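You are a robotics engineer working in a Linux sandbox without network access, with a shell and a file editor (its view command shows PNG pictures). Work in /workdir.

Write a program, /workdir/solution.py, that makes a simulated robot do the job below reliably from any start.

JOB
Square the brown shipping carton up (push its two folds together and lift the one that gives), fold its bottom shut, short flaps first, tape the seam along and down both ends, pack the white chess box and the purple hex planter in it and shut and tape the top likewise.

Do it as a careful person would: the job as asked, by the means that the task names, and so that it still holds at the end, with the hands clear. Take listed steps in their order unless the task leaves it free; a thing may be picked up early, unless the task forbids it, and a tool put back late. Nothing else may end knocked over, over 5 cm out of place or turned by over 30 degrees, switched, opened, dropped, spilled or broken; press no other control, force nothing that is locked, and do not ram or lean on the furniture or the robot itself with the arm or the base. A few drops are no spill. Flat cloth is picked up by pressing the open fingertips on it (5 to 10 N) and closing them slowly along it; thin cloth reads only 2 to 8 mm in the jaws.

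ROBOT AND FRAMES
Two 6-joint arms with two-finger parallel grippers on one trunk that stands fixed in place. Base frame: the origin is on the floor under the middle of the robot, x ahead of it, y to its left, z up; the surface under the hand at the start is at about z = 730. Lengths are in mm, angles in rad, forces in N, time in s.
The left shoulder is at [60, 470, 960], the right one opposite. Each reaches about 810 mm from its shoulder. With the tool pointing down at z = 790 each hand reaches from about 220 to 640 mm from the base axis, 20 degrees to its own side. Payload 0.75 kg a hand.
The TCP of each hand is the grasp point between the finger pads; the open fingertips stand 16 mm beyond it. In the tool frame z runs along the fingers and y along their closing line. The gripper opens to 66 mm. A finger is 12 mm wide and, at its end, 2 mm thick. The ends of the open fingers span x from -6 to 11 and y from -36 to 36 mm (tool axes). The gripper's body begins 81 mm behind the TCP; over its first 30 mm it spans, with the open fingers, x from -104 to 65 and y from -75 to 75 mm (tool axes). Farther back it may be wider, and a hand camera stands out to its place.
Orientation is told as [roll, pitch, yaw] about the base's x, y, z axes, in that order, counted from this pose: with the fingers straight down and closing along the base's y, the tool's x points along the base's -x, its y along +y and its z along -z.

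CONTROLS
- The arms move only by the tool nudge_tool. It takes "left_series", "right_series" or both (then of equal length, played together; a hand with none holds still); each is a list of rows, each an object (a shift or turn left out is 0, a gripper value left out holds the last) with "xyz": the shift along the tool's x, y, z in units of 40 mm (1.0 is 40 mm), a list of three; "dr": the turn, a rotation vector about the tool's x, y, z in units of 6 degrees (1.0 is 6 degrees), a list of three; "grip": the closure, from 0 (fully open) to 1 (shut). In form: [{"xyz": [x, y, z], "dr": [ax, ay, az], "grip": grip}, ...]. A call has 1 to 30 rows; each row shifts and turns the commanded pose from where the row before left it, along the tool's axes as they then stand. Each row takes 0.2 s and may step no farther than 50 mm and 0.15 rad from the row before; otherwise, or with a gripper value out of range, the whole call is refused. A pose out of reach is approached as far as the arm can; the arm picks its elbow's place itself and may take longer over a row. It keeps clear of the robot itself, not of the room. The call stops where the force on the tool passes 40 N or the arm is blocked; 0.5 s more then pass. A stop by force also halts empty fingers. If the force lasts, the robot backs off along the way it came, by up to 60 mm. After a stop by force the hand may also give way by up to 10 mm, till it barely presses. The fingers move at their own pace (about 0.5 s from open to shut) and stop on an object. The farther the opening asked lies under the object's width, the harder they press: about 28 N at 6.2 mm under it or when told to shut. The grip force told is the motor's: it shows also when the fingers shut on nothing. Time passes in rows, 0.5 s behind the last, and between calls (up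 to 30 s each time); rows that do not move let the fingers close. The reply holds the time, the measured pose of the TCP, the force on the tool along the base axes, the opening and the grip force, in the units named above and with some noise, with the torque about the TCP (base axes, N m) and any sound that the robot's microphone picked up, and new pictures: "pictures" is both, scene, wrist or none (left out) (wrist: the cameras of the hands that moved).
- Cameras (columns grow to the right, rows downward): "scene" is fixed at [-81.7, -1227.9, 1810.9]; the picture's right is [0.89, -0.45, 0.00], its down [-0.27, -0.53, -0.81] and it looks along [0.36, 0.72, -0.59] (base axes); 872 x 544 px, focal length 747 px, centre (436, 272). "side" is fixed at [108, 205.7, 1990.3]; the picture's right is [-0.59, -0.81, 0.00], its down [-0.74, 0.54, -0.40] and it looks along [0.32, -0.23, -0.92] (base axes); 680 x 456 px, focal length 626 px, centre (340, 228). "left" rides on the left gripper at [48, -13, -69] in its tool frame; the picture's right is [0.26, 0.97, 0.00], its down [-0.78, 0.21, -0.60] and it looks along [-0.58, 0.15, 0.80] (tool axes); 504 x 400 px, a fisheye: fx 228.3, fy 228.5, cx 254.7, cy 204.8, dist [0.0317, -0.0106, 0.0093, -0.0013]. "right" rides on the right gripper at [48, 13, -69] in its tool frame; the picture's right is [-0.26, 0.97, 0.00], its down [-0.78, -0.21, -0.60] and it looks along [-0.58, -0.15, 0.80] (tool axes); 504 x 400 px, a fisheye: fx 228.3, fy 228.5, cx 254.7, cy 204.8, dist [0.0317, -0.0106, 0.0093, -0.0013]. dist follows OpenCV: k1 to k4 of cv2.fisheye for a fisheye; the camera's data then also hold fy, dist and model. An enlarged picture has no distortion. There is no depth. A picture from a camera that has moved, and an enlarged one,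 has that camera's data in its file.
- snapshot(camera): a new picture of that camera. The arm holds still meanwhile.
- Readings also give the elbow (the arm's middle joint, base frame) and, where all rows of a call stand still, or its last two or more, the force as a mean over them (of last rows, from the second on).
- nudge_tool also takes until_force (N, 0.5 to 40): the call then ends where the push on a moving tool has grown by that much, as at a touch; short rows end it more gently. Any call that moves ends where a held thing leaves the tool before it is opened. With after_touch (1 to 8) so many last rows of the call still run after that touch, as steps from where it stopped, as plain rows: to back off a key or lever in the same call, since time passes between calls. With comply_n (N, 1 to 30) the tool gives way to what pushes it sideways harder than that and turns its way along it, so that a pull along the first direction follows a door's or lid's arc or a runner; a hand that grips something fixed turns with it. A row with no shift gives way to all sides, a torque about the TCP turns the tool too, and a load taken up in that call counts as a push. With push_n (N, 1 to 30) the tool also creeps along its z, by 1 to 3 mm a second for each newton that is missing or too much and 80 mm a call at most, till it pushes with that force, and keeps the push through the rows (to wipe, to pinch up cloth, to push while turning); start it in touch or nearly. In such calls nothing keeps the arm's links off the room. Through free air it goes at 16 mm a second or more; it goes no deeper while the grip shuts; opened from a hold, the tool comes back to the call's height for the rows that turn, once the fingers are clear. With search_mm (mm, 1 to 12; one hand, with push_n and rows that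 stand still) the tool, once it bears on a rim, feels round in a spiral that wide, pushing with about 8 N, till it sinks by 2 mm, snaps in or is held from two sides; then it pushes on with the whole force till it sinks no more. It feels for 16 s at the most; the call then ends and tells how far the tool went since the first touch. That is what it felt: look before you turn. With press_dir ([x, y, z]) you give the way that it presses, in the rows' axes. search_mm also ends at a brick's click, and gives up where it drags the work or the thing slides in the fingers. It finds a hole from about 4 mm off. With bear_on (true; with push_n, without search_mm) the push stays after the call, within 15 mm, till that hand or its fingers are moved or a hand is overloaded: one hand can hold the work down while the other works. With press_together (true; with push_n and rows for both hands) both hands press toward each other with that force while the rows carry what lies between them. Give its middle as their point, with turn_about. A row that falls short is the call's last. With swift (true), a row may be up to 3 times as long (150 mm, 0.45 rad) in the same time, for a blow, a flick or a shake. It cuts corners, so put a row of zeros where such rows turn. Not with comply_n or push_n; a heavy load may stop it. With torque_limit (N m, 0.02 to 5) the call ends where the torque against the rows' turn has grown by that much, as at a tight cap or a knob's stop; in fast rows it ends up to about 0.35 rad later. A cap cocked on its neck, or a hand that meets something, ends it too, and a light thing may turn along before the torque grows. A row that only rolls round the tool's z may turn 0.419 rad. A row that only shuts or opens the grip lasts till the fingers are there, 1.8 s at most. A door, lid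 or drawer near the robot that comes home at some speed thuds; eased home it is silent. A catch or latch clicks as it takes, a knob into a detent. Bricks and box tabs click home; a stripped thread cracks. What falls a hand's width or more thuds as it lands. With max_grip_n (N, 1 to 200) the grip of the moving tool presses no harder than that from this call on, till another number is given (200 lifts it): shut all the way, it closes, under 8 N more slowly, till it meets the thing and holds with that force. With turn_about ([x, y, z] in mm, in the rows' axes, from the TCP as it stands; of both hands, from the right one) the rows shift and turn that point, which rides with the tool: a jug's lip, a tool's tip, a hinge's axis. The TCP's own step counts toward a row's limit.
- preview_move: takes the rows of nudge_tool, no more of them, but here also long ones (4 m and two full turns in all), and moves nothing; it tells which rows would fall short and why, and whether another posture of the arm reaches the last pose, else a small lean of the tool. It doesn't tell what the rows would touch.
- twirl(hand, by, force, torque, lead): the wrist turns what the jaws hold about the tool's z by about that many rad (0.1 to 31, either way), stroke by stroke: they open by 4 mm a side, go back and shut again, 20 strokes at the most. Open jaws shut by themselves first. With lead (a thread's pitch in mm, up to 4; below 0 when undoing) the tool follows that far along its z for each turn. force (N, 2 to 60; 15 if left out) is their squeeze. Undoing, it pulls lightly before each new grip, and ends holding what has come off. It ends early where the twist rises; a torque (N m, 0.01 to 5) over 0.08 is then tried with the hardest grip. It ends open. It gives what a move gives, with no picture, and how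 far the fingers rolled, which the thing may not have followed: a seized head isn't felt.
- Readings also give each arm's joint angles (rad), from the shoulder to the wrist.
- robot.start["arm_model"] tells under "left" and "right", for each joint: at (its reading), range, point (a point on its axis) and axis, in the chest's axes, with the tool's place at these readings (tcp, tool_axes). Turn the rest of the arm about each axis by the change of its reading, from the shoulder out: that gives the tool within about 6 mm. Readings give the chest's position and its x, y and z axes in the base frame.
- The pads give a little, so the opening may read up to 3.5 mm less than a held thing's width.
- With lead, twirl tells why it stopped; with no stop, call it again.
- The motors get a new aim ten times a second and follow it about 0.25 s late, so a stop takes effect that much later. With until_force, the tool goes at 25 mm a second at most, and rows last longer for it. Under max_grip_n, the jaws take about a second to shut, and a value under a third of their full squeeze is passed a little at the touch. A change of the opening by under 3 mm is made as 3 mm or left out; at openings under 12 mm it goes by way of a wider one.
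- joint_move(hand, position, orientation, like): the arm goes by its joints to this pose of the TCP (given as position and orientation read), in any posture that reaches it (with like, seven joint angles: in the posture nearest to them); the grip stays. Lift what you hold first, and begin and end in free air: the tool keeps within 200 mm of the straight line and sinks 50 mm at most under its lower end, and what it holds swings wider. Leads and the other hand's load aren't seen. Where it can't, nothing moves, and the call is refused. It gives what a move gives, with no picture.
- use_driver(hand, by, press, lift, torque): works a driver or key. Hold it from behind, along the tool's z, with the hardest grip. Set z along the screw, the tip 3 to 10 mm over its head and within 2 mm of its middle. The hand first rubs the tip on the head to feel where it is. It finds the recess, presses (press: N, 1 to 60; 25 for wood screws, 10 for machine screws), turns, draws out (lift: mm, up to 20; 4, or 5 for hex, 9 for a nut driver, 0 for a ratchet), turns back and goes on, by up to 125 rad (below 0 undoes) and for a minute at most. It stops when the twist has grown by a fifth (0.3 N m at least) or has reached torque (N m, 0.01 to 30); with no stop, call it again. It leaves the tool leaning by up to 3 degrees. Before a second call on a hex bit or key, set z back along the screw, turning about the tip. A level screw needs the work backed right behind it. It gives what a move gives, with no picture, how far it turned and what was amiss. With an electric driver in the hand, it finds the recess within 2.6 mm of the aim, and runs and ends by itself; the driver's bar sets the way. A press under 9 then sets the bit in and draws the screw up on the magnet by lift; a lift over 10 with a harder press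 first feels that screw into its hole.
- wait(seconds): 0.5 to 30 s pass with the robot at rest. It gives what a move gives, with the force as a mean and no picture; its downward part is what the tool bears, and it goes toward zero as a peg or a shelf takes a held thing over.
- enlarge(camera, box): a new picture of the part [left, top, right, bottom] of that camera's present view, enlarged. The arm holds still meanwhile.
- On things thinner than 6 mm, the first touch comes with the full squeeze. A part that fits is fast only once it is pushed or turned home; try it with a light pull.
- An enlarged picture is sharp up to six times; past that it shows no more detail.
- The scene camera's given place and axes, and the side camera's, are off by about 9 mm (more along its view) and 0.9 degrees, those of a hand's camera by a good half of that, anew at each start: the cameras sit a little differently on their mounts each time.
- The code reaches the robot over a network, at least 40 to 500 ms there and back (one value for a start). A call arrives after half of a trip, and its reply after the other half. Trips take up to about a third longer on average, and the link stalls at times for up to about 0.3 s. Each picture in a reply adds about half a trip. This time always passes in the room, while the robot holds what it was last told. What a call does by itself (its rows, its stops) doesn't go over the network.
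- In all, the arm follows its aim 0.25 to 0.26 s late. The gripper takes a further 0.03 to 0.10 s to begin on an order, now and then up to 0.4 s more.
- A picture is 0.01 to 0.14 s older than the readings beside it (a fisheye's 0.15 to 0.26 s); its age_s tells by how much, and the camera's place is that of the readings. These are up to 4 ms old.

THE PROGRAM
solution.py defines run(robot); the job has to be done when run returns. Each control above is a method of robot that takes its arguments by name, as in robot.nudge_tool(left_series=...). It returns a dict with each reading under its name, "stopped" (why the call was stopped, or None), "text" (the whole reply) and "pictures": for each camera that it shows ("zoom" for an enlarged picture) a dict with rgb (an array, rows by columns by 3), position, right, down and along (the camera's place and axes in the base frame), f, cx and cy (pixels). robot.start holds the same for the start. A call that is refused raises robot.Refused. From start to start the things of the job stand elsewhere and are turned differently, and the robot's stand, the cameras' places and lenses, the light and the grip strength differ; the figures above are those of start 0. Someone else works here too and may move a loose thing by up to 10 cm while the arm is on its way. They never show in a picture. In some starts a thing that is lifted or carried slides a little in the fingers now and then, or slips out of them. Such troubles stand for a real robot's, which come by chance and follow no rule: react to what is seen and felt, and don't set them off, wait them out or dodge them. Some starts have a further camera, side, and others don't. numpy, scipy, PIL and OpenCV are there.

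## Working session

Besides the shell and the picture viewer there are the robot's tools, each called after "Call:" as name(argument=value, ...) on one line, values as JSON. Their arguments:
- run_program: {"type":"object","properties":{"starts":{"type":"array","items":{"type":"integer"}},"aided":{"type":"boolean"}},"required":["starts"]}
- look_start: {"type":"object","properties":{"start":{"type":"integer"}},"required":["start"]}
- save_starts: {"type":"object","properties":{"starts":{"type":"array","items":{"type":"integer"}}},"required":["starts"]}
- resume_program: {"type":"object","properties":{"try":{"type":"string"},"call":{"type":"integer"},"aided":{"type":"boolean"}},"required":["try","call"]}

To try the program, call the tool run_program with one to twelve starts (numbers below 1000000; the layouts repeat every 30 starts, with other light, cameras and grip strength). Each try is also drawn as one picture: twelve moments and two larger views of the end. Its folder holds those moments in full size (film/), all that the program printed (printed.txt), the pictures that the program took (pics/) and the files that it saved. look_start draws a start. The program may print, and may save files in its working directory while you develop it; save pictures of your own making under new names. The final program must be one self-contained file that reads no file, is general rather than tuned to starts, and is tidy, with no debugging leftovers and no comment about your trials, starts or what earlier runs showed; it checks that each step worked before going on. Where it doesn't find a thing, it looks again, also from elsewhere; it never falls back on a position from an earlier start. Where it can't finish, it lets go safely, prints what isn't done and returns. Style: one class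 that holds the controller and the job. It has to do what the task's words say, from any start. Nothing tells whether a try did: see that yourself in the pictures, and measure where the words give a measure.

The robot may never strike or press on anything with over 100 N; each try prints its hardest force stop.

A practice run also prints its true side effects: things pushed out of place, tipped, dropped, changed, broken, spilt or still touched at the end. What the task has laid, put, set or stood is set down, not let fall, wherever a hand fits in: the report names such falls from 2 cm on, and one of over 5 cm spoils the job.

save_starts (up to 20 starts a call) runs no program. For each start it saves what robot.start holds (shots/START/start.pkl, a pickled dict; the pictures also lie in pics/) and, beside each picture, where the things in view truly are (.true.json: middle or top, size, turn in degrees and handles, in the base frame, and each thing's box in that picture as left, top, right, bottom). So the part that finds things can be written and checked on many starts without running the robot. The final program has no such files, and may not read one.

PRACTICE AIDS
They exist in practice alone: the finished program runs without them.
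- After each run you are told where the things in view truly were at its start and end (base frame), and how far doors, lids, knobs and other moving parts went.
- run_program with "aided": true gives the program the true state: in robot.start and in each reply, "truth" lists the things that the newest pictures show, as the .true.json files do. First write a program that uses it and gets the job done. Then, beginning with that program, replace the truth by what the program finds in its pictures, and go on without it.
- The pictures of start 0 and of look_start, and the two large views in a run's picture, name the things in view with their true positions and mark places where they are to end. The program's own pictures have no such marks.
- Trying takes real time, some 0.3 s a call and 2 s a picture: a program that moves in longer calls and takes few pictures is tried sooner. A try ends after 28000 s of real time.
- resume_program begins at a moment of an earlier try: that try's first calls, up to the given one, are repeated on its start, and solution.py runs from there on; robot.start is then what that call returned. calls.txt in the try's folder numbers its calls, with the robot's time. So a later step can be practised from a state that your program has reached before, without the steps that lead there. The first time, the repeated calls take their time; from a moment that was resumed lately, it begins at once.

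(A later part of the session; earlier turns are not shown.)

```bash
cd /workdir && cat src/20_see.py src/25_shapes.py
```

```text
    # ------------------------------------------------------------------ the cameras

    FIELD = 1.1  # radius of a fisheye's picture, in focal lengths
    CELL = 4.0
    MOUNT = {"left": (vec(47.8, -12.8, -69.4), spin((-0.545, -0.4195, 1.262))),
             "right": (vec(47.8, 12.8, -69.4), spin((-0.449, -0.5824, 1.759)))}
    FINGER = solid([(-1.35, -0.2, 15), (8.8, -0.2, 15), (-1.35, 1.4, 15), (8.4, 1.4, 15), (-15.1, 3.4, -25),
                    (19, 3.4, -25), (16.8, 17.8, -25), (-11, 17.8, -25)], 4.0, -20)
    KNUCKLE = solid([(-15, 3, -24), (20, 3, -24), (17, 18, -22), (-30, 5, -64), (26, 3, -60), (-12, 18, -22),
                     (21, 38, -32), (21, 47, -48), (22, 47, -75), (-22, 47, -75), (-24, 4, -75), (22, 4, -75)])
    RAIL = Part(block(48, 170, 40), vec(0, 0, -91), np.eye(3), None)
    CARD, PURPLE = vec(1, -0.5, -0.5), vec(0.2, -0.4, 0.2)
    WHITE, PALE = vec(0.8, -1.9, 1.2), vec(-0.5, 0, 1)  # white against the table, and against card
    BLUE, ORANGE, BLACK = vec(-0.4, 0, 0.4), vec(0.5, 0, -0.5), vec(-0.15, -0.15, -0.15)

    @staticmethod
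    def project(view, d):
        """Pixels of points given in the camera's axes."""
        radius = np.hypot(d[..., 0], d[..., 1]) + 1e-9
        angle = np.arctan2(radius, d[..., 2])
        return view.centre + view.focal * d[..., :2] * (np.interp(angle, *view.lens) / radius)[..., None]

    @staticmethod
    def pick(image, pixels):
        """Values of an image between its pixels."""
        flat = pixels.reshape(-1, 2).astype(np.float32)
        padded = np.resize(flat, (len(flat) // 256 + 1, 256, 2))
        values = cv2.remap(image, padded, None, cv2.INTER_LINEAR, borderMode=cv2.BORDER_CONSTANT)
        return values.reshape(-1, *image.shape[2:])[:len(flat)].reshape(*pixels.shape[:-1], *image.shape[2:])

    def camera(self, hand, q, errors=None):
        """Where a hand's camera truly is, and its axes, at these readings of the joints."""
        errors = self.errors[hand] if errors is None else errors
        p, R = self.forward(hand, q + errors[:6])
        eye, axes = self.mount(hand, errors[6:])
        return p + R @ eye, R @ axes

    def mount(self, hand, errors):
        eye, axes = self.MOUNT[hand]
        return eye + errors[:3], spin(errors[3:]) @ axes

    def fingers(self, width, body):
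        return [Part(body, Y * side * width / 2, np.diag([1.0, side, 1.0]), self.BLACK) for side in (1, -1)]

    def develop(self, hand, picture):
        """A hand's picture as log colours, with its lens and the readings that belong to it."""
        angles = np.linspace(0, np.pi, 1200)
        bent = angles * (1 + sum(k * np.minimum(angles, 1.3) ** (2 * i + 2) for i, k in enumerate(picture["dist"])))
        view = SimpleNamespace(hand=hand, q=self.angles(hand), width=self.width(hand), lens=(angles, bent),
                               focal=vec(picture["f"], picture["fy"]), centre=vec(picture["cx"], picture["cy"]) - 0.5)
        view.colour = np.log(cv2.GaussianBlur(np.asarray(picture["rgb"], np.float32), (0, 0), 0.6) + 20)
        own, other = (self.balls(h, self.true_angles(h), with_load=False) for h in (hand, HANDS[hand == "left"]))
        view.arms = [np.concatenate([a[-4:], b]) for a, b in zip(own, other)]
        self.mask(view)
        return view

    def mask(self, view, hand_hides=True):
        """Marks where the picture shows the room, and not the lens's rim or the robot."""
        rows, columns = view.colour.shape[:2]
        d = (np.stack(np.meshgrid(np.arange(1.5, columns, 4), np.arange(1.5, rows, 4)), -1) - view.centre) / view.focal
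        radius = np.linalg.norm(d, axis=-1, keepdims=True) + 1e-9
        angle = np.interp(radius, *view.lens[::-1])
        eye, axes = self.mount(view.hand, self.errors[view.hand][6:])
        rays = np.concatenate([d / radius * np.sin(angle), np.cos(angle)], -1) @ axes.T
        clear = radius[..., 0] < self.FIELD
        if hand_hides:
            for part in [self.RAIL, *self.fingers(view.width, self.FINGER), *self.fingers(view.width, self.KNUCKLE)]:
                clear &= np.isinf(self.depths(eye, rays, part))
            place, turned = self.camera(view.hand, view.q)
            sights = (view.arms[0] - place) @ turned @ axes.T
            clear &= (rays @ sights.T < np.sqrt(np.abs((sights ** 2).sum(1) - view.arms[1] ** 2))).all(-1)
        view.clear = cv2.erode(cv2.resize(np.float32(clear), (columns, rows)), np.ones((3, 3), np.uint8), borderValue=0)

    def peek(self, hand, target, side=Z, distance=270):
        """A picture of a place from about that side of it, taken from a free pose near the hand's present one."""
        eye, axes = self.MOUNT[hand]
        sight, options = frame(axes[:, 2] - 0.3 * axes[:, 1], Y), []
        for _ in range(700):
            back = unit(unit(side) + self.dice.normal(size=3) * self.dice.uniform(0, 0.5))
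            R = frame(-back, self.dice.normal(size=3)) @ sight.T
            farther = self.dice.uniform(0, 90)
            q = self.joints(hand, target + back * (distance + farther) - R @ eye, R)
            if q is not None and self.spare(hand, q) > 0.15:
                options.append((900 * norm(back - unit(side)) + 1.5 * farther
                                + norm((q - self.true_angles(hand)) * self.EFFORT), q))
        for _, q in sorted(options, key=lambda option: option[0]):
            if self.clearance(hand, q) > 35:
                self.travel(hand, Way(*self.forward(hand, q), None if len(self.held[hand]) else 0))
                break
        return self.look(hand)

    def look(self, hand):
        """A picture from a hand, taken once the arm has come to rest."""
        self.call("wait", seconds=0.5)
        return self.develop(hand, self.call("snapshot", camera=hand)["pictures"][hand])

    @staticmethod
    def depths(eye, directions, part):
        """How many lengths of each direction away from the eye the part is met."""
        normals = part.body.faces[:, :3] @ part.R.T
        heights = normals @ (eye - part.p) + part.body.faces[:, 3]
        slopes = directions @ normals.T + 1e-12
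        enter = np.where(slopes < 0, -heights / slopes, 0).max(-1)
        leave = np.where(slopes > 0, -heights / slopes, np.inf).min(-1)
        return np.where(enter < leave, enter, np.inf)

    def outline(self, view, camera, parts):
        """The visible points on the parts' contours, with their pixels and the way outward there."""
        eye, axes = camera
        found = []
        for index, (body, p, R, tint) in enumerate(parts):
            if tint is None:
                continue
            local_eye = (eye - p) @ R
            facing = body.sides[..., :3] @ local_eye + body.sides[..., 3] > 0
            rim = facing[:, 0] != facing[:, 1]
            points, tangents = body.points[rim], body.tangents[rim]
            outward = np.cross(tangents, points - local_eye)
            outward *= (np.sign((outward * body.sides[rim, :, :3].sum(1)).sum(1))
                        / (np.linalg.norm(outward, axis=1) + 1e-9))[:, None]
            found.append((np.full(len(points), index), points, p + points @ R.T - eye, tangents @ R.T, outward @ R.T))
        owner, local, sight, tangent, outward = map(np.concatenate, zip(*found))
        pixel = self.project(view, sight @ axes)
        along = self.project(view, (sight + tangent) @ axes) - pixel
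        across = along[:, ::-1] * vec(1, -1) / (np.linalg.norm(along, axis=1)[:, None] + 1e-9)
        across *= np.sign(((self.project(view, (sight + outward) @ axes) - pixel) * across).sum(1))[:, None]
        distance = np.linalg.norm(sight, axis=1)
        near, far = (vec([self.depths(eye, sight + outward * gap, part) for part in parts]) for gap in (0.2, 2.5))
        tints = vec([np.zeros(3) if part.tint is None else part.tint for part in parts])
        inner = np.isfinite(far.min(0)) & (tints[far.argmin(0)] == tints[owner]).all(1)
        keep = (near.min(0) > 1 - 1.5 / distance) & ~(inner & (far.min(0) < 1 + 4 / distance))
        keep &= self.pick(view.clear, pixel) > 0.99
        return SimpleNamespace(owner=owner[keep], local=local[keep], pixel=pixel[keep], across=across[keep],
                               tint=tints[owner[keep]], inner=inner[keep])

    def match(self, view, camera, parts, reach):
        """Adds to the outline how far outward, within reach, the picture shows an edge, and how clearly."""
        rim = self.outline(view, camera, parts)
        blur = 2 + reach // 8
        steps = np.arange(-reach - blur, reach + blur + 1.0)
        pixels = rim.pixel[:, None] + rim.across[:, None] * steps[:, None]
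        weights = np.where(rim.inner[:, None], 1 / 3, rim.tint)
        profile, clear = (self.pick(view.colour, pixels) * weights[:, None]).sum(2), self.pick(view.clear, pixels)
        span = 2 * reach + 1
        contrast = sum(profile[:, blur - k:blur - k + span] - profile[:, blur + k:blur + k + span]
                       for k in range(1, blur + 1)) / blur
        contrast = np.where(rim.inner[:, None], np.abs(contrast), contrast)
        contrast *= np.minimum(clear[:, :span], clear[:, -span:]) > 0.99
        peak = np.zeros_like(contrast)
        peak[:, 1:-1] = contrast[:, 1:-1] * (contrast[:, 1:-1] >= np.maximum(contrast[:, :-2], contrast[:, 2:]))
        best = np.argmax(np.sqrt(np.maximum(peak, 0)) / (1 + (steps[blur:-blur] / reach) ** 2), 1).clip(1, span - 2)
        before, at, after = (contrast[np.arange(len(best)), best + k] for k in (-1, 0, 1))
        rim.offset = best - reach + np.clip((after - before) / (2 * (2 * at - before - after) + 1e-9), -0.5, 0.5)
        strength = peak[np.arange(len(best)), best]
        rim.trust = np.where(rim.inner, 0.4 * np.clip(strength / 0.1 - 0.4, 0, 1), np.clip(strength / 0.15 - 0.4, 0, 1))
        return rim

    def fit(self, views, stage, guess, spread, reaches=(24, 16, 10, 6, 4, 3)):
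        """The parameters at which stage, which gives a camera and parts for each view, best meets the edges."""
        x = vec(guess)
        for reach in reaches:
            rims = [self.match(view, *shown, reach) for view, shown in zip(views, stage(x))]

            def misses(values):
                out = []
                for view, rim, ((eye, axes), parts) in zip(views, rims, stage(values)):
                    p, R = (vec([part[k] for part in parts])[rim.owner] for k in (1, 2))
                    pixel = self.project(view, (p + np.einsum("nij,nj->ni", R, rim.local) - eye) @ axes)
                    out.append(((pixel - rim.pixel) * rim.across).sum(1) - rim.offset)
                return np.concatenate(out)

            miss, trust = misses(x), np.concatenate([rim.trust for rim in rims])
            slopes = np.column_stack([(misses(x + 0.01 * step) - miss) / 0.01 for step in np.diag(spread)])
            change, away = np.zeros(len(x)), (x - guess) / spread
            for scale in np.geomspace(reach, 0.6 + reach / 8, 6):
                weight = trust / (1 + ((miss + slopes @ change) / scale) ** 2) ** 2 / (1.2 + reach / 8) ** 2
                information = slopes.T @ (slopes * weight[:, None]) + np.eye(len(x))
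                change = -np.linalg.solve(information, slopes.T @ (weight * miss) + away)
            x = x + change * spread
        met = (np.abs(miss + slopes @ change) < 2) & (trust > 0.2)
        outer = ~np.concatenate([rim.inner for rim in rims])
        seen_in = np.repeat(np.arange(len(views)), [len(rim.inner) for rim in rims])
        hits, tries = (np.bincount(seen_in[chosen], minlength=len(views)) for chosen in (met & outer, outer))
        return SimpleNamespace(x=x, doubt=np.sqrt(np.diag(np.linalg.inv(information))) * spread, count=met.sum(),
                               score=np.where(met, 1, np.where(outer, -2, -0.5)).sum(),
                               share=hits.sum() / max(tries.sum(), 1), shares=(hits + 8) / (tries + 8))

    def sighting(self, view, points):
        """Where a view shows these points, and how well: near and steep is best."""
        eye, axes = self.camera(view.hand, view.q)
        pixels, sight = self.project(view, (points - eye) @ axes), eye - points
        return pixels, (self.pick(view.clear, pixels) > 0.99) * (300 * sight[..., 2] / (sight ** 2).sum(-1)) ** 4

    def colours(self, views, points):
        """The log colours, less the table's, that the views show at these points."""
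        total, weights = 0, 1e-9
        for view in views:
            pixels, weight = self.sighting(view, points)
            total = total + (self.pick(view.colour, pixels) - self.tone[view.hand]) * weight[..., None]
            weights = weights + weight
        return total / weights[..., None], weights > 0.01

    def grid(self, height):
        x, y = np.meshgrid(np.arange(160, 900, self.CELL), np.arange(-800, 480, self.CELL), indexing="ij")
        return np.stack([x, y, np.full_like(x, TABLE + height)], -1)

    def learn_tone(self, hand, views):
        """Notes the colour in which a hand's camera shows the table."""
        colours, seen = self.colours(views, self.grid(0)[15:95, 30:270])
        colours = colours[seen] + self.tone[hand]
        greenness = colours @ vec(-1, 1, 0)
        self.tone[hand] = np.median(colours[greenness >= np.percentile(greenness, 60)], 0)

    def find_patches(self, points, likeness, length, width):
        """The places where a rectangle fills a map of likeness (-1 to 1) well, the best first, and how it is turned there."""
        reach = np.hypot(length, width) / 2 + 25
        x, y = np.meshgrid(*[np.arange(-(reach // self.CELL), reach // self.CELL + 1) * self.CELL] * 2, indexing="ij")
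        scores = []
        for yaw in range(0, 180, 5):
            beyond = np.maximum(np.abs(x * cos(yaw) + y * sin(yaw)) - length / 2,
                                np.abs(y * cos(yaw) - x * sin(yaw)) - width / 2)
            inside, ring = beyond < 0, (beyond > 4) & (beyond < 24)
            kernel = np.float32(0.6 * inside / inside.sum() - 0.4 * ring / ring.sum())
            scores.append(cv2.filter2D(np.float32(likeness), -1, kernel, borderType=cv2.BORDER_CONSTANT).ravel())
        points, yaws, scores, found = points.reshape(-1, 3), 5 * np.argmax(scores, 0), np.max(scores, 0), []
        while len(found) < 4 and scores.max() > 0.25:
            found.append((points[scores.argmax()], yaws[scores.argmax()]))
            scores[np.linalg.norm(points - found[-1][0], axis=1) < length] = 0
        return found

    # ------------------------------------------------------------------ the things

    LENGTH, WIDTH, FLAP, PLY = 210.0, 140.0, 72.0, 3.8
    WALLS = {WIDTH: block(WIDTH + 2, 93.2, PLY), LENGTH: block(LENGTH + 2, 101, PLY)}
    FLAPS = {WIDTH: block(WIDTH - 4.5, FLAP, PLY), LENGTH: block(LENGTH - 4.5, FLAP, PLY)}
    ROLLER, ROLLER_RADIUS = vec(104.5, -57.5, 29), 13.0
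    SHAPES = {
        "chess box": [Part(block(120.5, 52.5, 37), Z * 18.5, np.eye(3), WHITE),
                      Part(block(30, 52, 1), vec(-45, 0, 37), np.eye(3), BLACK)],
        "planter": [Part(solid([toward(60 * k) * r + Z * z for k in range(6) for r, z in ((21.2, -21), (27.6, 21))], 6.0),
                         Z * 21, np.eye(3), PURPLE)],
        "tape gun": [Part(prism(53.7, 47, 32), Z * 28.5, np.eye(3), ORANGE),
                     Part(prism(53.7, 1, 48), Z * 52.5, np.eye(3), vec(0.4, 0.3, -0.3)),
                     Part(prism(37.2, 0.6, 40), Z * 53.3, np.eye(3), vec(-0.5, -0.1, 0.2)),
                     Part(block(132, 21.5, 28), vec(-125, -26.4, 28), np.eye(3), BLUE),
                     Part(prism(13.5, 53, 8), ROLLER, np.eye(3), BLACK)]}

    def hinges(self, carton):
        """For each wall its middle, the way outward, its length and half its height."""
        u, v, w = carton.R.T
        d, n = u * cos(carton.angle) + w * sin(carton.angle), w * cos(carton.angle) - u * sin(carton.angle)
        return [(carton.p + shift + out * self.PLY / 2, out, length, half) for shift, out, length, half in (
            (-u * self.LENGTH / 2, n, self.WIDTH, 46.6), (u * self.LENGTH / 2, -n, self.WIDTH, 46.6),
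            (-d * self.WIDTH / 2, -w, self.LENGTH, 50.5), (d * self.WIDTH / 2, w, self.LENGTH, 50.5))]

    def panels(self, carton):
        v, parts = carton.R[:, 1], []
        for (middle, out, length, half), folded in zip(self.hinges(carton), np.transpose(carton.flaps)):
            along = np.cross(v, out)
            parts.append(Part(self.WALLS[length], middle, np.column_stack([along, v, out]), self.CARD))
            for end, angle in zip((-v, v), folded):
                reach, face = end * cos(angle) - out * sin(angle), out * cos(angle) + end * sin(angle)
                parts.append(Part(self.FLAPS[length], middle + end * half + reach * self.FLAP / 2,
                                  np.column_stack([along, reach, face]), self.CARD))
        return parts

    def placed(self, name, p, R):
        return [part._replace(p=p + R @ part.p, R=R @ part.R) for part in self.SHAPES[name]]

    # What each thing is first found by: a patch's colour, its middle in the thing's axes, and its size.
    MARKS = {"carton": ((0.46, 0.08, -0.1), (0, 0, 10), (350, 245)),
             "chess box": ((0.68, 0.5, 0.58), (18, 0, 34), (88, 54)),
             "planter": ((-1.2, -1.9, -1.0), (0, 0, 28), (50, 50)),
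             "tape gun": ((-0.35, -0.1, 0.4), (-120, -28, 40), (130, 28))}

    def likeness(self, views, points, colour):
        """How like a colour (-1 to 1) the views show these points; 0 where none shows them."""
        colours, seen = self.colours(views, points)
        metric = np.eye(3) - 0.65 / 3
        return seen * np.clip(3 - 5 * np.linalg.norm((colours - colour) @ metric, axis=-1) / norm(colour @ metric), -1, 1)

    def spot(self, name, views, near=None):
        """The rough places (x, y, yaw) in which a thing may lie, going by the patch of its colour."""
        colour, middle, size = map(vec, self.MARKS[name])
        points = self.grid(middle[2])
        likeness = self.likeness(views, points, colour)
        if near is not None:
            likeness *= np.linalg.norm((points - near)[..., :2], axis=-1) < 170 + size[0]
        return [vec(*(p - turn(Z, yaw + more) @ middle)[:2], yaw + more) for p, yaw in self.find_patches(points, likeness, *size)
                for more in ((0, 20, 40) if name == "planter" else (0, 180))]

    def locate(self, name, views, near=None):
        """Notes where a thing stands on the table; tells whether the pictures show it."""

        def tried(x, y, yaw):
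            corners = np.vstack([part.p + part.body.corners @ part.R.T
                                 for part in self.placed(name, vec(x, y, TABLE), turn(Z, yaw))])
            best = sorted(views, key=lambda view: -self.sighting(view, corners)[1].sum())[:3]
            cameras = [self.camera(view.hand, view.q) for view in best]

            def stage(x):
                parts = self.placed(name, vec(x[0], x[1], TABLE + x[3]), turn(Z, x[2]))
                return [(camera, parts) for camera in cameras]

            return self.fit(best, stage, [x, y, yaw, 0], vec(12, 12, 12, 1.5), (20, 12, 8, 5, 3))

        guesses = self.spot(name, views, near)
        if name in self.places:
            guesses.append((*self.places[name].p[:2], heading(self.places[name].R[:, 0])))
        found = max((tried(*guess) for guess in guesses), key=lambda found: found.count * found.share ** 2, default=None)
        self.last = found
        if found is None or found.count < 15:
            return False
        x, y, yaw, _ = found.x
        unmoved = name in self.places and norm(self.places[name].p - vec(x, y, TABLE)) < 4
        if found.share < (0.45 if unmoved else 0.6):
            return False
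        if name == "planter" and name in self.places:
            yaw -= 60 * round((yaw - heading(self.places[name].R[:, 0])) / 60)
        self.note(name, vec(x, y, TABLE), turn(Z, yaw))
        return True

    def note(self, name, p, R):
        self.places[name], self.things[name] = Way(p, R), self.placed(name, p, R)

    def seek(self, name, hand, place):
        """Looks for a thing near a place, from up to three sides."""
        views, home = [], unit((self.SHOULDER[hand] - place) * LEVEL)
        for bearing, distance in ((0, 230), (-70, 300), (70, 300)):
            views.append(self.peek(hand, place + Z * 20, Z + 0.4 * turn(Z, bearing) @ home, distance))
            if self.locate(name, views, place):
                return True
        return False

    def find(self, name, hand):
        """Looks for a thing where it was last seen, then all over the table, then closely at what has its colour."""
        if name in self.places and self.seek(name, hand, self.places[name].p * LEVEL + Z * TABLE):
            return
        views = self.survey()
        if not self.locate(name, views) and not any(
                self.seek(name, hand, vec(x, y, TABLE)) for x, y, _ in self.spot(name, views)[::2]):
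            raise Unfinished(f"the {name} isn't to be seen")

    def rested(self, carton, height=0.0):
        """The carton let down on the table."""
        lowest = min(part.p[2] - np.abs(part.R[2]) @ part.body.half for part in self.panels(carton))
        return carton._replace(p=carton.p + Z * (TABLE + height - lowest))

    def note_carton(self, carton):
        self.carton, self.things["carton"] = carton, self.panels(carton)

    def fit_carton(self, views, guess, angle=0.01, flaps=0.01, reaches=(24, 16, 10, 6, 4, 3)):
        """The carton as the views show it; angle and flaps tell how far these may differ from the guess."""
        cameras = [self.camera(view.hand, view.q) for view in views]

        def made(x):
            return self.rested(Carton(guess.p + x[:3], turn(Z, x[3]) @ guess.R, guess.angle + x[4],
                                      guess.flaps + x[5:].reshape(2, 4)), x[2])

        def stage(x):
            parts = self.panels(made(x))
            return [(camera, parts) for camera in cameras]

        spread = np.concatenate([(25, 25, 1, 10, angle), np.broadcast_to(flaps, (2, 4)).ravel()])
        found = self.fit(views, stage, np.zeros(13), spread, reaches)
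        found.carton = made(found.x)
        return found
```

```bash
cd /workdir && cat src/30_survey.py src/40_carry.py
```

```text
    # ------------------------------------------------------------------ the survey

    # Joint angles from which the hands look at the table; they differ enough to tell each joint's error.
    SURVEY = {"left": ((0.96, 0.35, 1.45, -0.64, 1.35, -1.7), (0.86, 0.92, 0.8, -0.08, 0.64, -2.09),
                       (1.3, 0.97, 0.86, -1.24, 0.52, -2.5), (1.27, 0.4, 1.76, -1.21, 0.99, -0.37),
                       (1.27, 0.48, 1.44, 0.44, 0.75, 0.81), (0.75, 0.97, 0.7, 0.83, 1.63, 0.13),
                       (0.61, 0.78, 1.24, 1.18, 1.41, -0.17)),
              "right": ((0.72, 0.89, 0.81, -0.12, 1.36, 2.46), (1.21, 0.01, 2.11, -0.23, 1.37, 0.42),
                        (0.98, 0.11, 2.55, -2.64, 0.78, -1.41), (1.06, 0.84, 1.16, -1.08, 1.62, -1.55),
                        (0.08, 0, 2.31, -0.38, 0.43, -1.54), (-0.02, 0, 2.03, -0.74, 0.66, -2.12),
                        (-0.13, 0.54, 1.63, 0.82, 1.87, -0.18))}
    ERROR_SPREAD = vec(0.02, 0.02, 0.02, 0.05, 0.05, 0.035, 7, 7, 7, 0.01, 0.01, 0.01)
    FLAT_MIDDLE = TABLE + 6.3

    def park(self, hand):
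        self.travel(hand, Way(self.SHOULDER[hand] + vec(270, 0, 90), DOWN, 0))

    def survey(self):
        views = []
        self.park("right")
        for hand in HANDS:
            for q in self.SURVEY[hand]:
                if self.clearance(hand, q + self.errors[hand][:6]) > 0:
                    self.travel(hand, Way(*self.forward(hand, q + self.errors[hand][:6]), 0))
                    views.append(self.look(hand))
            self.park(hand)
        return views

    def flat(self, x, y, yaw):
        return Carton(vec(x, y, self.FLAT_MIDDLE), turn(Z, yaw), 2.0, np.zeros((2, 4)))

    def face_slots(self, views, place):
        """Turns a flat's place by half a turn where its dark slots lie on the other side of its middle."""
        flat = self.flat(*place)
        slots = vec([[(side * 35 + x, y, 5) for x in range(-6, 7) for y in (-105, -90, -75, -60, 60, 75, 90, 105)]
                     for side in (-1, 1)])
        depth = np.zeros(2)
        for view in views:
            colours, seen = self.colours([view], flat.p + slots @ flat.R.T)
            light, seen = colours.mean(-1).reshape(2, 13, 8), seen.reshape(2, 13, 8).all(1)
            depth += ((light.max(1) - light.min(1)) * seen).sum(1)
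        return place + vec(0, 0, 180 * (depth[1] > depth[0]))

    def calibrate(self, views):
        """Finds the errors of the joints' readings and of the cameras' mounts, and where the flat lies."""
        own = []
        for hand in HANDS:
            taken = [view for view in views if view.hand == hand]
            mean = SimpleNamespace(**vars(taken[0]))
            mean.colour = np.log(np.mean([np.exp(view.colour) for view in taken], 0))
            self.mask(mean, hand_hides=False)
            own.append(mean)
            self.errors[hand][6:] = self.fit(
                [mean], lambda x: [(self.mount(hand, x), self.fingers(mean.width, self.FINGER))], np.zeros(6),
                self.ERROR_SPREAD[6:], (32, 24, 16, 10, 6, 4)).x
            for view in taken:
                self.mask(view)
            self.learn_tone(hand, taken)

        def stage(x):
            errors, panels = {"left": x[:12], "right": x[12:24]}, self.panels(self.flat(*x[24:]))
            return ([(self.camera(view.hand, view.q, errors[view.hand]), panels) for view in views]
                    + [(self.mount(view.hand, errors[view.hand][6:]), self.fingers(view.width, self.FINGER))
                       for view in own])

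        places = self.spot("carton", views)
        if not places:
            raise Unfinished("the flat carton isn't to be seen")
        place = places[0]
        for reaches, slack in (((48, 40, 32, 24, 16, 10, 6), vec([1] * 6 + [0.1] * 6)), ((8, 6, 4, 3, 3), 1)):
            spread = np.concatenate([self.ERROR_SPREAD * slack, self.ERROR_SPREAD * slack, (40, 40, 15)])
            found = self.fit(views + own, stage, np.concatenate([*self.errors.values(), place]), spread, reaches)
            self.errors = {"left": found.x[:12], "right": found.x[12:24]}
            place = self.face_slots(views, found.x[24:])
        for hand in HANDS:
            self.goal[hand] = Way(*self.pose(hand))
        return self.flat(*place), found

    def take_stock(self):
        """Looks the table over, calibrates the arms and finds the things."""
        self.anchor()
        self.things = {"back of the table": [Part(block(300, 540, height), vec(x, -215, TABLE + height / 2), np.eye(3), None)
                                             for x, height in ((785, 90), (840, 280))],
                       "unseen things": [Part(block(900, 1800, 60), vec(450, 0, TABLE + 30), np.eye(3), None)]}
        for _ in range(3):
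            views = self.survey()
            flat, found = self.calibrate(views)
            if found.share > 0.8 and found.shares.min() > 0.55:
                break
        else:
            raise Unfinished("the pictures of the flat carton don't agree")
        self.note_carton(flat)
        for name in self.SHAPES:
            if not self.locate(name, views):
                self.find(name, HANDS[name == "tape gun"])
        del self.things["unseen things"]

    # ------------------------------------------------------------------ taking and carrying

    # The opening at which the fingers hold each thing, and how hard they may press it.
    HOLDS = {"chess box": (51, 18), "planter": (47, 12), "tape gun": (22, 12)}

    @staticmethod
    def holding(place, grip):
        """The hand's pose for a thing in this place; grip is that pose in the thing's axes."""
        return Way(place.p + place.R @ grip.p, place.R @ grip.R)

    def holds(self, hand, name):
        return abs(self.width(hand) - self.HOLDS[name][0]) < 8

    def take(self, name, hand, grips, ahead):
        """Grasps a thing by the (cost, grip) that best suits it and the places that ahead lists for it."""
        for _ in range(6):
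            place = self.places[name]
            plans = []
            for cost, grip in grips:
                way = self.holding(place, grip)
                plans += [(cost + more, [Way(way.p - way.R[:, 2] * 55, way.R, 0), way]
                           + [self.holding(later, grip) for later in places]) for more, places in ahead(place)]
            above, way, *later = self.choose(hand, plans, (name, "table", "carton"))
            grip = Way((way.p - place.p) @ place.R, place.R.T @ way.R)
            self.travel(hand, above)
            if not self.locate(name, [self.look(hand)], place.p):
                self.find(name, hand)
                continue
            now = self.holding(self.places[name], grip)
            if norm(now.p - way.p) > 15 or norm(twist(now.R.T @ way.R)) > 0.15:
                continue
            self.move(**{hand: Way(now.p - now.R[:, 2] * 36, now.R)})
            self.settle(hand)
            if self.move(**{hand: now}, step=12):
                self.grip(hand, 1, self.HOLDS[name][1])
                if self.holds(hand, name):
                    self.bear(name, hand, grip)
                    self.grasps[name] = grip
                    return grip, later
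            self.let_go(hand)
            self.find(name, hand)
        raise Unfinished(f"the {name} can't be grasped")

    def bear(self, name, hand, grip):
        """Notes that a thing now rides with a hand."""
        self.things.pop(name, None)
        self.carried[hand] = name
        balls = []
        for part in self.SHAPES[name]:
            half = part.body.half
            radius, count = np.sort(half)[1] + 3, int(np.ceil(half.max() / np.sort(half)[1]))
            along = part.R[:, half.argmax()] * max(half.max() - radius * 0.7, 0)
            balls += [(*((part.p + along * share - grip.p) @ grip.R), radius)
                      for share in (np.linspace(-1, 1, count) if count > 1 else [0])]
        self.held[hand] = vec(balls)

    def see_held(self, name, hand, view, grip, spread, turns=((0, 0),)):
        """How a thing lies in a hand, where it swivels, twists and slides; None if the picture doesn't show it."""
        camera = self.mount(hand, self.errors[hand][6:])

        def made(x):
            return Way(grip.p + x[:3], spin(np.radians(x[3:])) @ grip.R)

        def stage(x):
            p, R = made(x)[:2]
            return [(camera, self.placed(name, -p @ R, R.T))]

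        found = max((self.fit([view], stage, vec(0, 0, 0, 0, *turned), vec(spread), (32, 24, 16, 10, 6, 4, 3))
                     for turned in turns), key=lambda found: found.count)
        self.last = found
        return made(found.x) if found.share > 0.45 else None

    def emptied(self, hand):
        self.carried[hand], self.held[hand], self.load[hand], self.point[hand] = None, np.zeros((0, 4)), None, self.FINGERTIP

    def check_hands(self):
        """Raises Slipped where the fingers have shut on the thing that they were carrying."""
        for hand, name in self.carried.items():
            if name and self.width(hand) < self.HOLDS[name][0] - 12:
                self.note(name, self.pose(hand)[0] * LEVEL + Z * TABLE, self.places[name].R)
                self.emptied(hand)
                log("SLIP", name, self.pose(hand)[0], self.reading["clock"])
                raise Slipped(f"the {name} has slipped out of the {hand} hand")

    def let_go(self, hand, back=55):
        self.emptied(hand)
        self.grip(hand, 0)
        self.move(**{hand: self.shifted(hand, -self.goal[hand].R[:, 2] * back)}, step=20)

    def clear_table(self):
        """Moves the two things that are to be packed to either side of the room that the hands need."""
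        names = sorted(("chess box", "planter"), key=lambda name: self.places[name].p[0])
        spots = dict(zip(names, (vec(290, 195, TABLE), vec(510, 195, TABLE))))
        if norm(self.places[names[1]].p - spots[names[0]]) < norm(self.places[names[0]].p - spots[names[1]]):
            names.reverse()
        for name, other in (names, names[::-1]):
            for _ in range(6):
                place = self.places[name]
                if norm(place.p - spots[name]) < 25 and (name == "planter" or abs(place.R[0, 0]) < 0.3):
                    break
                try:
                    self.shift(name, "left", spots[name], self.places[other].p)
                except Unfinished:
                    self.park("left")
                    self.shift(name, "right", spots[name], self.places[other].p)
                    self.park("right")
            else:
                raise Unfinished(f"the {name} can't be moved aside")

    def shift(self, name, hand, spot, obstacle):
        """Carries a thing to a spot close above the table; where that is out of reach, a little toward the middle."""
        yaws, offsets = ((0, 180), (0, -30, 30)) if name == "chess box" else (range(0, 360, 60), (0,))
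        grips = [(abs(tilt) + 3 * abs(lean) + abs(offset) / 2,
                  Way(vec(offset, 0, 29 + abs(lean) / 3), turn(Z, yaw) @ turn(Y, tilt) @ turn(X, lean) @ DOWN))
                 for yaw in yaws for offset in offsets for tilt in range(-48, 49, 12) for lean in range(-20, 21, 10)]

        def ahead(place):
            across = wrap(90 - heading(place.R[:, 0]), 180)
            turns = (across, across - 180 * np.sign(across)) if name == "chess box" else (0, -40, 40)
            nearer = place.p + 70 * unit(vec(400, 130, TABLE) - place.p)
            for cost, end, by in [(abs(by) / 10, spot, by) for by in turns] + [(300, nearer, 0)]:
                line = place.p + (end - place.p) * np.linspace(0, 1, 7)[:, None]
                lift = Z * (48 if np.linalg.norm(line[1:] - obstacle, axis=1).min() < 95 else 16)
                yield cost, [*(Way(p + lift, turn(Z, by * k / 6) @ place.R) for k, p in enumerate(line)),
                             Way(end + Z, turn(Z, by) @ place.R)]

        grip, ways = self.take(name, hand, grips, ahead)
        with suppress(Slipped):
            if self.move(**{hand: ways[:-1]}, step=25):
                self.move(**{hand: ways[-1]}, step=10)
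        p, R = self.pose(hand)
        self.note(name, (p - R @ grip.R.T @ grip.p) * LEVEL + Z * TABLE, turn(Z, heading(R @ grip.R[0])))
        self.let_go(hand)
        if not self.locate(name, [self.look(hand)], self.places[name].p):
            self.find(name, hand)
```

```bash
cd /workdir && cat src/70_tape.py
```

```text
    # ------------------------------------------------------------------ the tape

    END = LENGTH / 2 + PLY
    # The stretches of the tape: the roller's station for each piece that sticks, its last, the gun's pitch, and its force.
    STRETCHES = ((-END - vec(48, 33, 16), -END - 15, -55, 2.6), (17.5 * np.arange(12) - 103, 95, 10, 6.5),
                 (END + vec(10, 30, 47), END + 52, 62, 2.6))
    # For each pass over a stretch: how far ahead of its stations and how far beside the seam the roller aims.
    PASSES = ((0, 0), (-5, 0), (0, 8), (0, -8))

    def take_gun(self):
        """Lifts the gun in a light grip, so that its handle swivels up against the hand; gives the pose for laying it back."""
        self.find("tape gun", "right")
        grips = [(3 * abs(skew) + 3 * abs(tilt - 40),
                  Way(vec(-78, -26.4, 27), turn(Z, skew) @ turn(Y, -tilt) @ DOWN @ turn(Z, 180)))
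                 for skew in range(-12, 13, 2) for tilt in (28, 32, 36, 40)]
        grip, lifted = self.take("tape gun", "right", grips, lambda place: [(0, [Way(place.p + Z * 110, place.R)])])
        self.gun_home = self.gun_home or self.places["tape gun"]
        self.in_hand(grip)
        self.move(right=lifted, step=8)
        self.grip("right", 1)
        self.see_gun()
        return self.holding(self.gun_home, grip)

    def put_gun(self, home):
        """Lays the gun down, nose first, where it was found."""
        self.travel("right", Way(home.p + Z * 110, home.R), 25)
        self.move(right=Way(home.p - Z * 3, home.R), step=8)
        self.note("tape gun", *self.gun_home[:2])
        self.let_go("right")

    def in_hand(self, grip, free=True):
        """Notes how the gun lies in the right hand; while it hangs free, the hand's tilt is to follow its swivel."""
        self.gun = grip
        self.bear("tape gun", "right", grip)
        self.point["right"], self.load["right"] = (self.ROLLER - grip.p) @ grip.R, ((Z * 29 - grip.p) @ grip.R, 1)
        if free:
            self.swivel = np.degrees(np.arctan2(grip.R[0, 2], -grip.R[2, 2]))

    def see_gun(self, free=True):
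        turns = ((0, 0), (-12, 0), (12, 0), (0, 7), (0, -7))[:5 if free else 1]
        self.in_hand(self.see_held("tape gun", "right", self.look("right"), self.gun, (6, 1.5, 4, 4, 10, 5), turns)
                     or self.gun, free)

    def track_carton(self):
        """Follows the carton, which gives a little, by the camera or the fingertips of the hand that holds it."""
        if self.pinned is not None:
            self.note_carton(self.carton._replace(p=self.pinned + self.tip("left") * LEVEL))
            return
        found = self.fit_carton([self.look("left")], self.carton, reaches=(40, 32, 24, 16, 10, 6, 4))
        self.note_carton(found.carton if found.share > 0.66 and found.count > 25 else self.carton)

    def on_seam(self, s):
        """The point of the seam that lies s from its middle, and the way outward; past the ends, s runs down the walls."""
        middle, along, _ = self.rim()
        down = max(abs(s) - self.END, 0)
        return middle + along * np.clip(s, -self.END, self.END) + Z * (self.PLY - down), along * np.sign(s) if down else Z

    def station(self, s, pitch, force=0, gap=0, aside=0):
        """The right hand's pose with the roller on the seam; pitch is how far the gun's nose points back along it."""
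        (point, out), (_, along, across) = self.on_seam(s), self.rim()
        nose, back = -Z * cos(pitch) - along * sin(pitch), Z * sin(pitch) - along * cos(pitch)
        R = frame(across * cos(self.swivel) + nose * sin(self.swivel), -back)
        return Way(point + across * aside + out * (self.ROLLER_RADIUS + gap) - R @ self.point["right"], R, None, -out * force)

    def hover(self, *stations):
        """Takes the roller through stations (s, pitch, gap) that lie off the card."""
        self.trim["right"] = np.zeros(3)
        self.move(right=[self.station(s, pitch, 0, gap) for s, pitch, gap in stations], step=12)

    def touch_down(self, s, pitch, force, aside):
        """Presses the roller on a station; gives the force that is felt just before the touch."""
        self.see_gun()
        self.track_carton()
        self.move(right=self.station(s, pitch, 0, 20, aside), step=12)
        self.settle("right")
        self.move(right=self.station(s, pitch, 0, 12, aside), step=5)
        self.settle("right", axes=self.rim()[2][None])
        self.sounds, idle = [], self.felt("right")
        self.move(right=self.station(s, pitch, 0, -4, aside), step=5)
        self.trim["right"] += self.rim()[2] * force * (abs(s) < self.END)
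        self.roller("touch")
        self.roll(s, pitch, force, aside, idle)
        if norm(np.cross(self.lag("right"), self.on_seam(s)[1])) > 4:
            self.roll(s, pitch, force, aside, idle)
        self.sounds = ["rip"][:self.rips()]
        return idle

    def roll(self, s, pitch, force, aside, idle):
        """Rolls on to a station, and corrects track and force from there on; tells whether the roller is on the card."""
        way = self.station(s, pitch, force, -4, aside)
        if not self.move(right=way, step=5):
            return False
        self.see_gun(free=False)
        inward, lag = unit(way.push), self.lag("right")
        amend = lag - inward * (lag @ inward)
        if abs(s) > self.END:
            slopes = self.leverage("right", self.true_angles("right"), self.point["right"]) @ inward
            amend += inward * 700 * (self.STIFFNESS @ slopes ** 2) * (force - (self.felt("right") - idle) @ inward)
        self.trim["right"] = np.clip(self.trim["right"] + 0.6 * amend, -25, 25)
        self.roller(f"{s:.0f}")
        return lag @ inward > -10 and norm(lag) < 20

    def rips(self):
        """How often tape has been heard coming off the roll: once for each short stretch that sticks."""
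        return sum(sound.count("rip") for sound in self.sounds)

    def hold_flaps(self, force):
        """Presses both long flaps level, with one finger on each; the fingers close as the flaps' edges near each other."""
        middle, along, across = self.rim()
        path = ((78, 0, 0), (52, 0, 0), (40, 0.03, 0.3), (32, 0.27, 0.5), (22, 0.44, 0.7), (11, 0.54, 0.85), (3, 0.56, 1))
        above, near, *pressing = self.choose("left", [
            (0, [self.at_tip(middle + along * 50 + Z * height, R, closure, -Z * force * share) for height, closure, share in path])
            for R in (frame(-along * sin(37) - Z * cos(37), side * across) for side in (1, -1)) if R[2, 0] < 0])
        self.travel("left", above)
        self.move(left=near, step=15)
        self.settle("left", 1.5)
        self.move(left=pressing, step=6)
        self.probe("held")
        self.pinned = None
        self.note_carton(self.folded([2, 3], 88))

    def hold_side(self):
        """Presses on the carton beside the seam, out of the gun's way."""
        middle, along, across = self.rim()
        spot, ahead = middle + along * 65 + across * 54 + Z * self.PLY, -0.46 * along - 0.89 * across
        above, near, touching, pressing = self.choose("left", [
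            (0, [self.at_tip(spot + Z * height, frame(ahead * sin(58) - Z * cos(58), side * np.cross(Z, ahead)), 1, -Z * force)
                 for height, force in ((60, 0), (18, 0), (-1, 0), (-1, 12))]) for side in (1, -1)])
        self.move(left=[self.shifted("left", by) for by in (Z * 10, Z * 50 + along * 50)], step=15)
        self.travel("left", above)
        self.move(left=near, step=15)
        self.settle("left")
        self.move(left=touching, step=8)
        self.pinned = self.carton.p - self.tip("left") * LEVEL + ahead * 5
        self.move(left=pressing, step=8)
        self.track_carton()

    def cut(self, s):
        """Tips the gun's blade into the tape till that snaps."""
        for pitch in (50, 42, 36, 30, 24):
            if not any("snap" in sound for sound in self.sounds):
                self.move(right=self.station(s, pitch, 2.5), step=8)
        self.hover((s, 35, 25))

    def lay(self, stations, limit, pitch, force):
        """Rolls over a stretch, pressing harder and creeping on where no tape is heard; the left hand makes way in time."""
        for ahead, aside in self.PASSES:
            self.hover((stations[0] + ahead, pitch, 22))
            idle = self.touch_down(stations[0] + ahead, pitch, force, aside)
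            for count, s in enumerate(stations + ahead, 1):
                if self.pinned is None and s > -5:
                    self.hold_side()
                for harder, creep in ((1, 0), (1, 3), (1.2, 5), (1.4, 7), (1.6, 8)):
                    rolling = self.roll(min(s + creep, limit), pitch, force * harder, aside, idle)
                    if self.rips() >= count or not rolling:
                        break
                if not rolling or self.rips() < count - 1:
                    break
            if self.rips() >= len(stations):
                return self.cut(s) if s > self.END else self.hover((s, pitch, 22))
            self.hover((s, pitch, 22))

    def run_tape(self):
        """Tapes up one end, along the seam and down the other end."""
        first, seam, last = self.STRETCHES
        ready = self.station(-125, -45, 0, 70)
        _, along, across = self.rim()
        self.travel("right", self.choose("right", [(-lean, [Way(ready.p + Z * 10 - across * 3.4 * lean, turn(along, lean) @ ready.R)])
                                                   for lean in (35, 25, 15, 0)])[0], 25)
        self.see_gun()
        self.hover((-125, -45, 60))
        self.lay(*first)
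        self.hover((-109, -45, 22), (-108, -25, 22))
        self.lay(*seam)
        if self.pinned is not None:
            self.hover((90, 10, 22), (108, 40, 22), (109, 55, 22))
            self.lay(*last)
            self.hover((109, 35, 40), (100, 25, 70))

    def tape(self):
        """Does the taping and lays the gun back; where it slips out of the hand, takes it up again."""
        taped = False
        for _ in range(5):
            with suppress(Slipped):
                home = self.take_gun()
                self.mark("gun")
                if not taped:
                    try:
                        self.run_tape()
                    except Unfinished:
                        log("TAPE", traceback.format_exc()[-90:])
                        self.move(right=self.shifted("right", -self.goal["right"].R[:, 2] * 40), step=12)
                    taped = True
                return self.put_gun(home)
        raise Unfinished("the tape gun keeps slipping")

    def is_taped(self):
        """Whether the hands' cameras see the tape's colour, against the card beside it, all along the seam and its ends."""
        middle, along, across = self.rim()
        views = []
        for hand, end in zip(HANDS, (along, -along)):
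            views += [self.peek(hand, middle + end * 70 - Z * 15, Z + end * lean, 240) for lean in (0.3, 1.2)]
            self.park(hand)
        self.note_carton(self.fit_carton(views, self.carton, reaches=(36, 24, 16, 10, 6, 4, 3)).carton)
        shown = []
        for s in (*(-self.END - vec(45, 29, 13)), *(17.5 * np.arange(12) - 96.25), *(self.END + vec(13, 29, 45))):
            point, out = self.on_seam(s)
            points, best = point + across * vec(-8, 0, 8, -48, 48)[:, None], -1.0
            for view in views:
                pixels, weights = self.sighting(view, points)
                if weights.all() and unit(self.camera(view.hand, view.q)[0] - point) @ out > 0.3:
                    orange = self.pick(view.colour, pixels) @ vec(1, 0, -1)
                    best = max(best, orange[:3].mean() - orange[3:].max())
            shown.append(best)
        log("   tape", np.round(shown, 1))
        return min(shown) > 0.15

    def seal(self):
        """Shuts and tapes the end of the carton that is up."""
        for force in (19, 22, 22, 24):
            self.fold_flaps()
            self.mark("folded")
            self.park("right")
            self.see_standing("left")
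            self.hold_flaps(force)
            self.see_standing("right")
            self.tape()
            self.move(left=[self.shifted("left", Z * z) for z in (10, 80)], step=20)
            self.note_carton(self.folded([2, 3], 88))
            if self.is_taped():
                return self.note_carton(self.folded([0, 1, 2, 3], 90))
            self.see_standing("right", [2, 3, 2])
        raise Unfinished("the tape doesn't hold the flaps shut")
```

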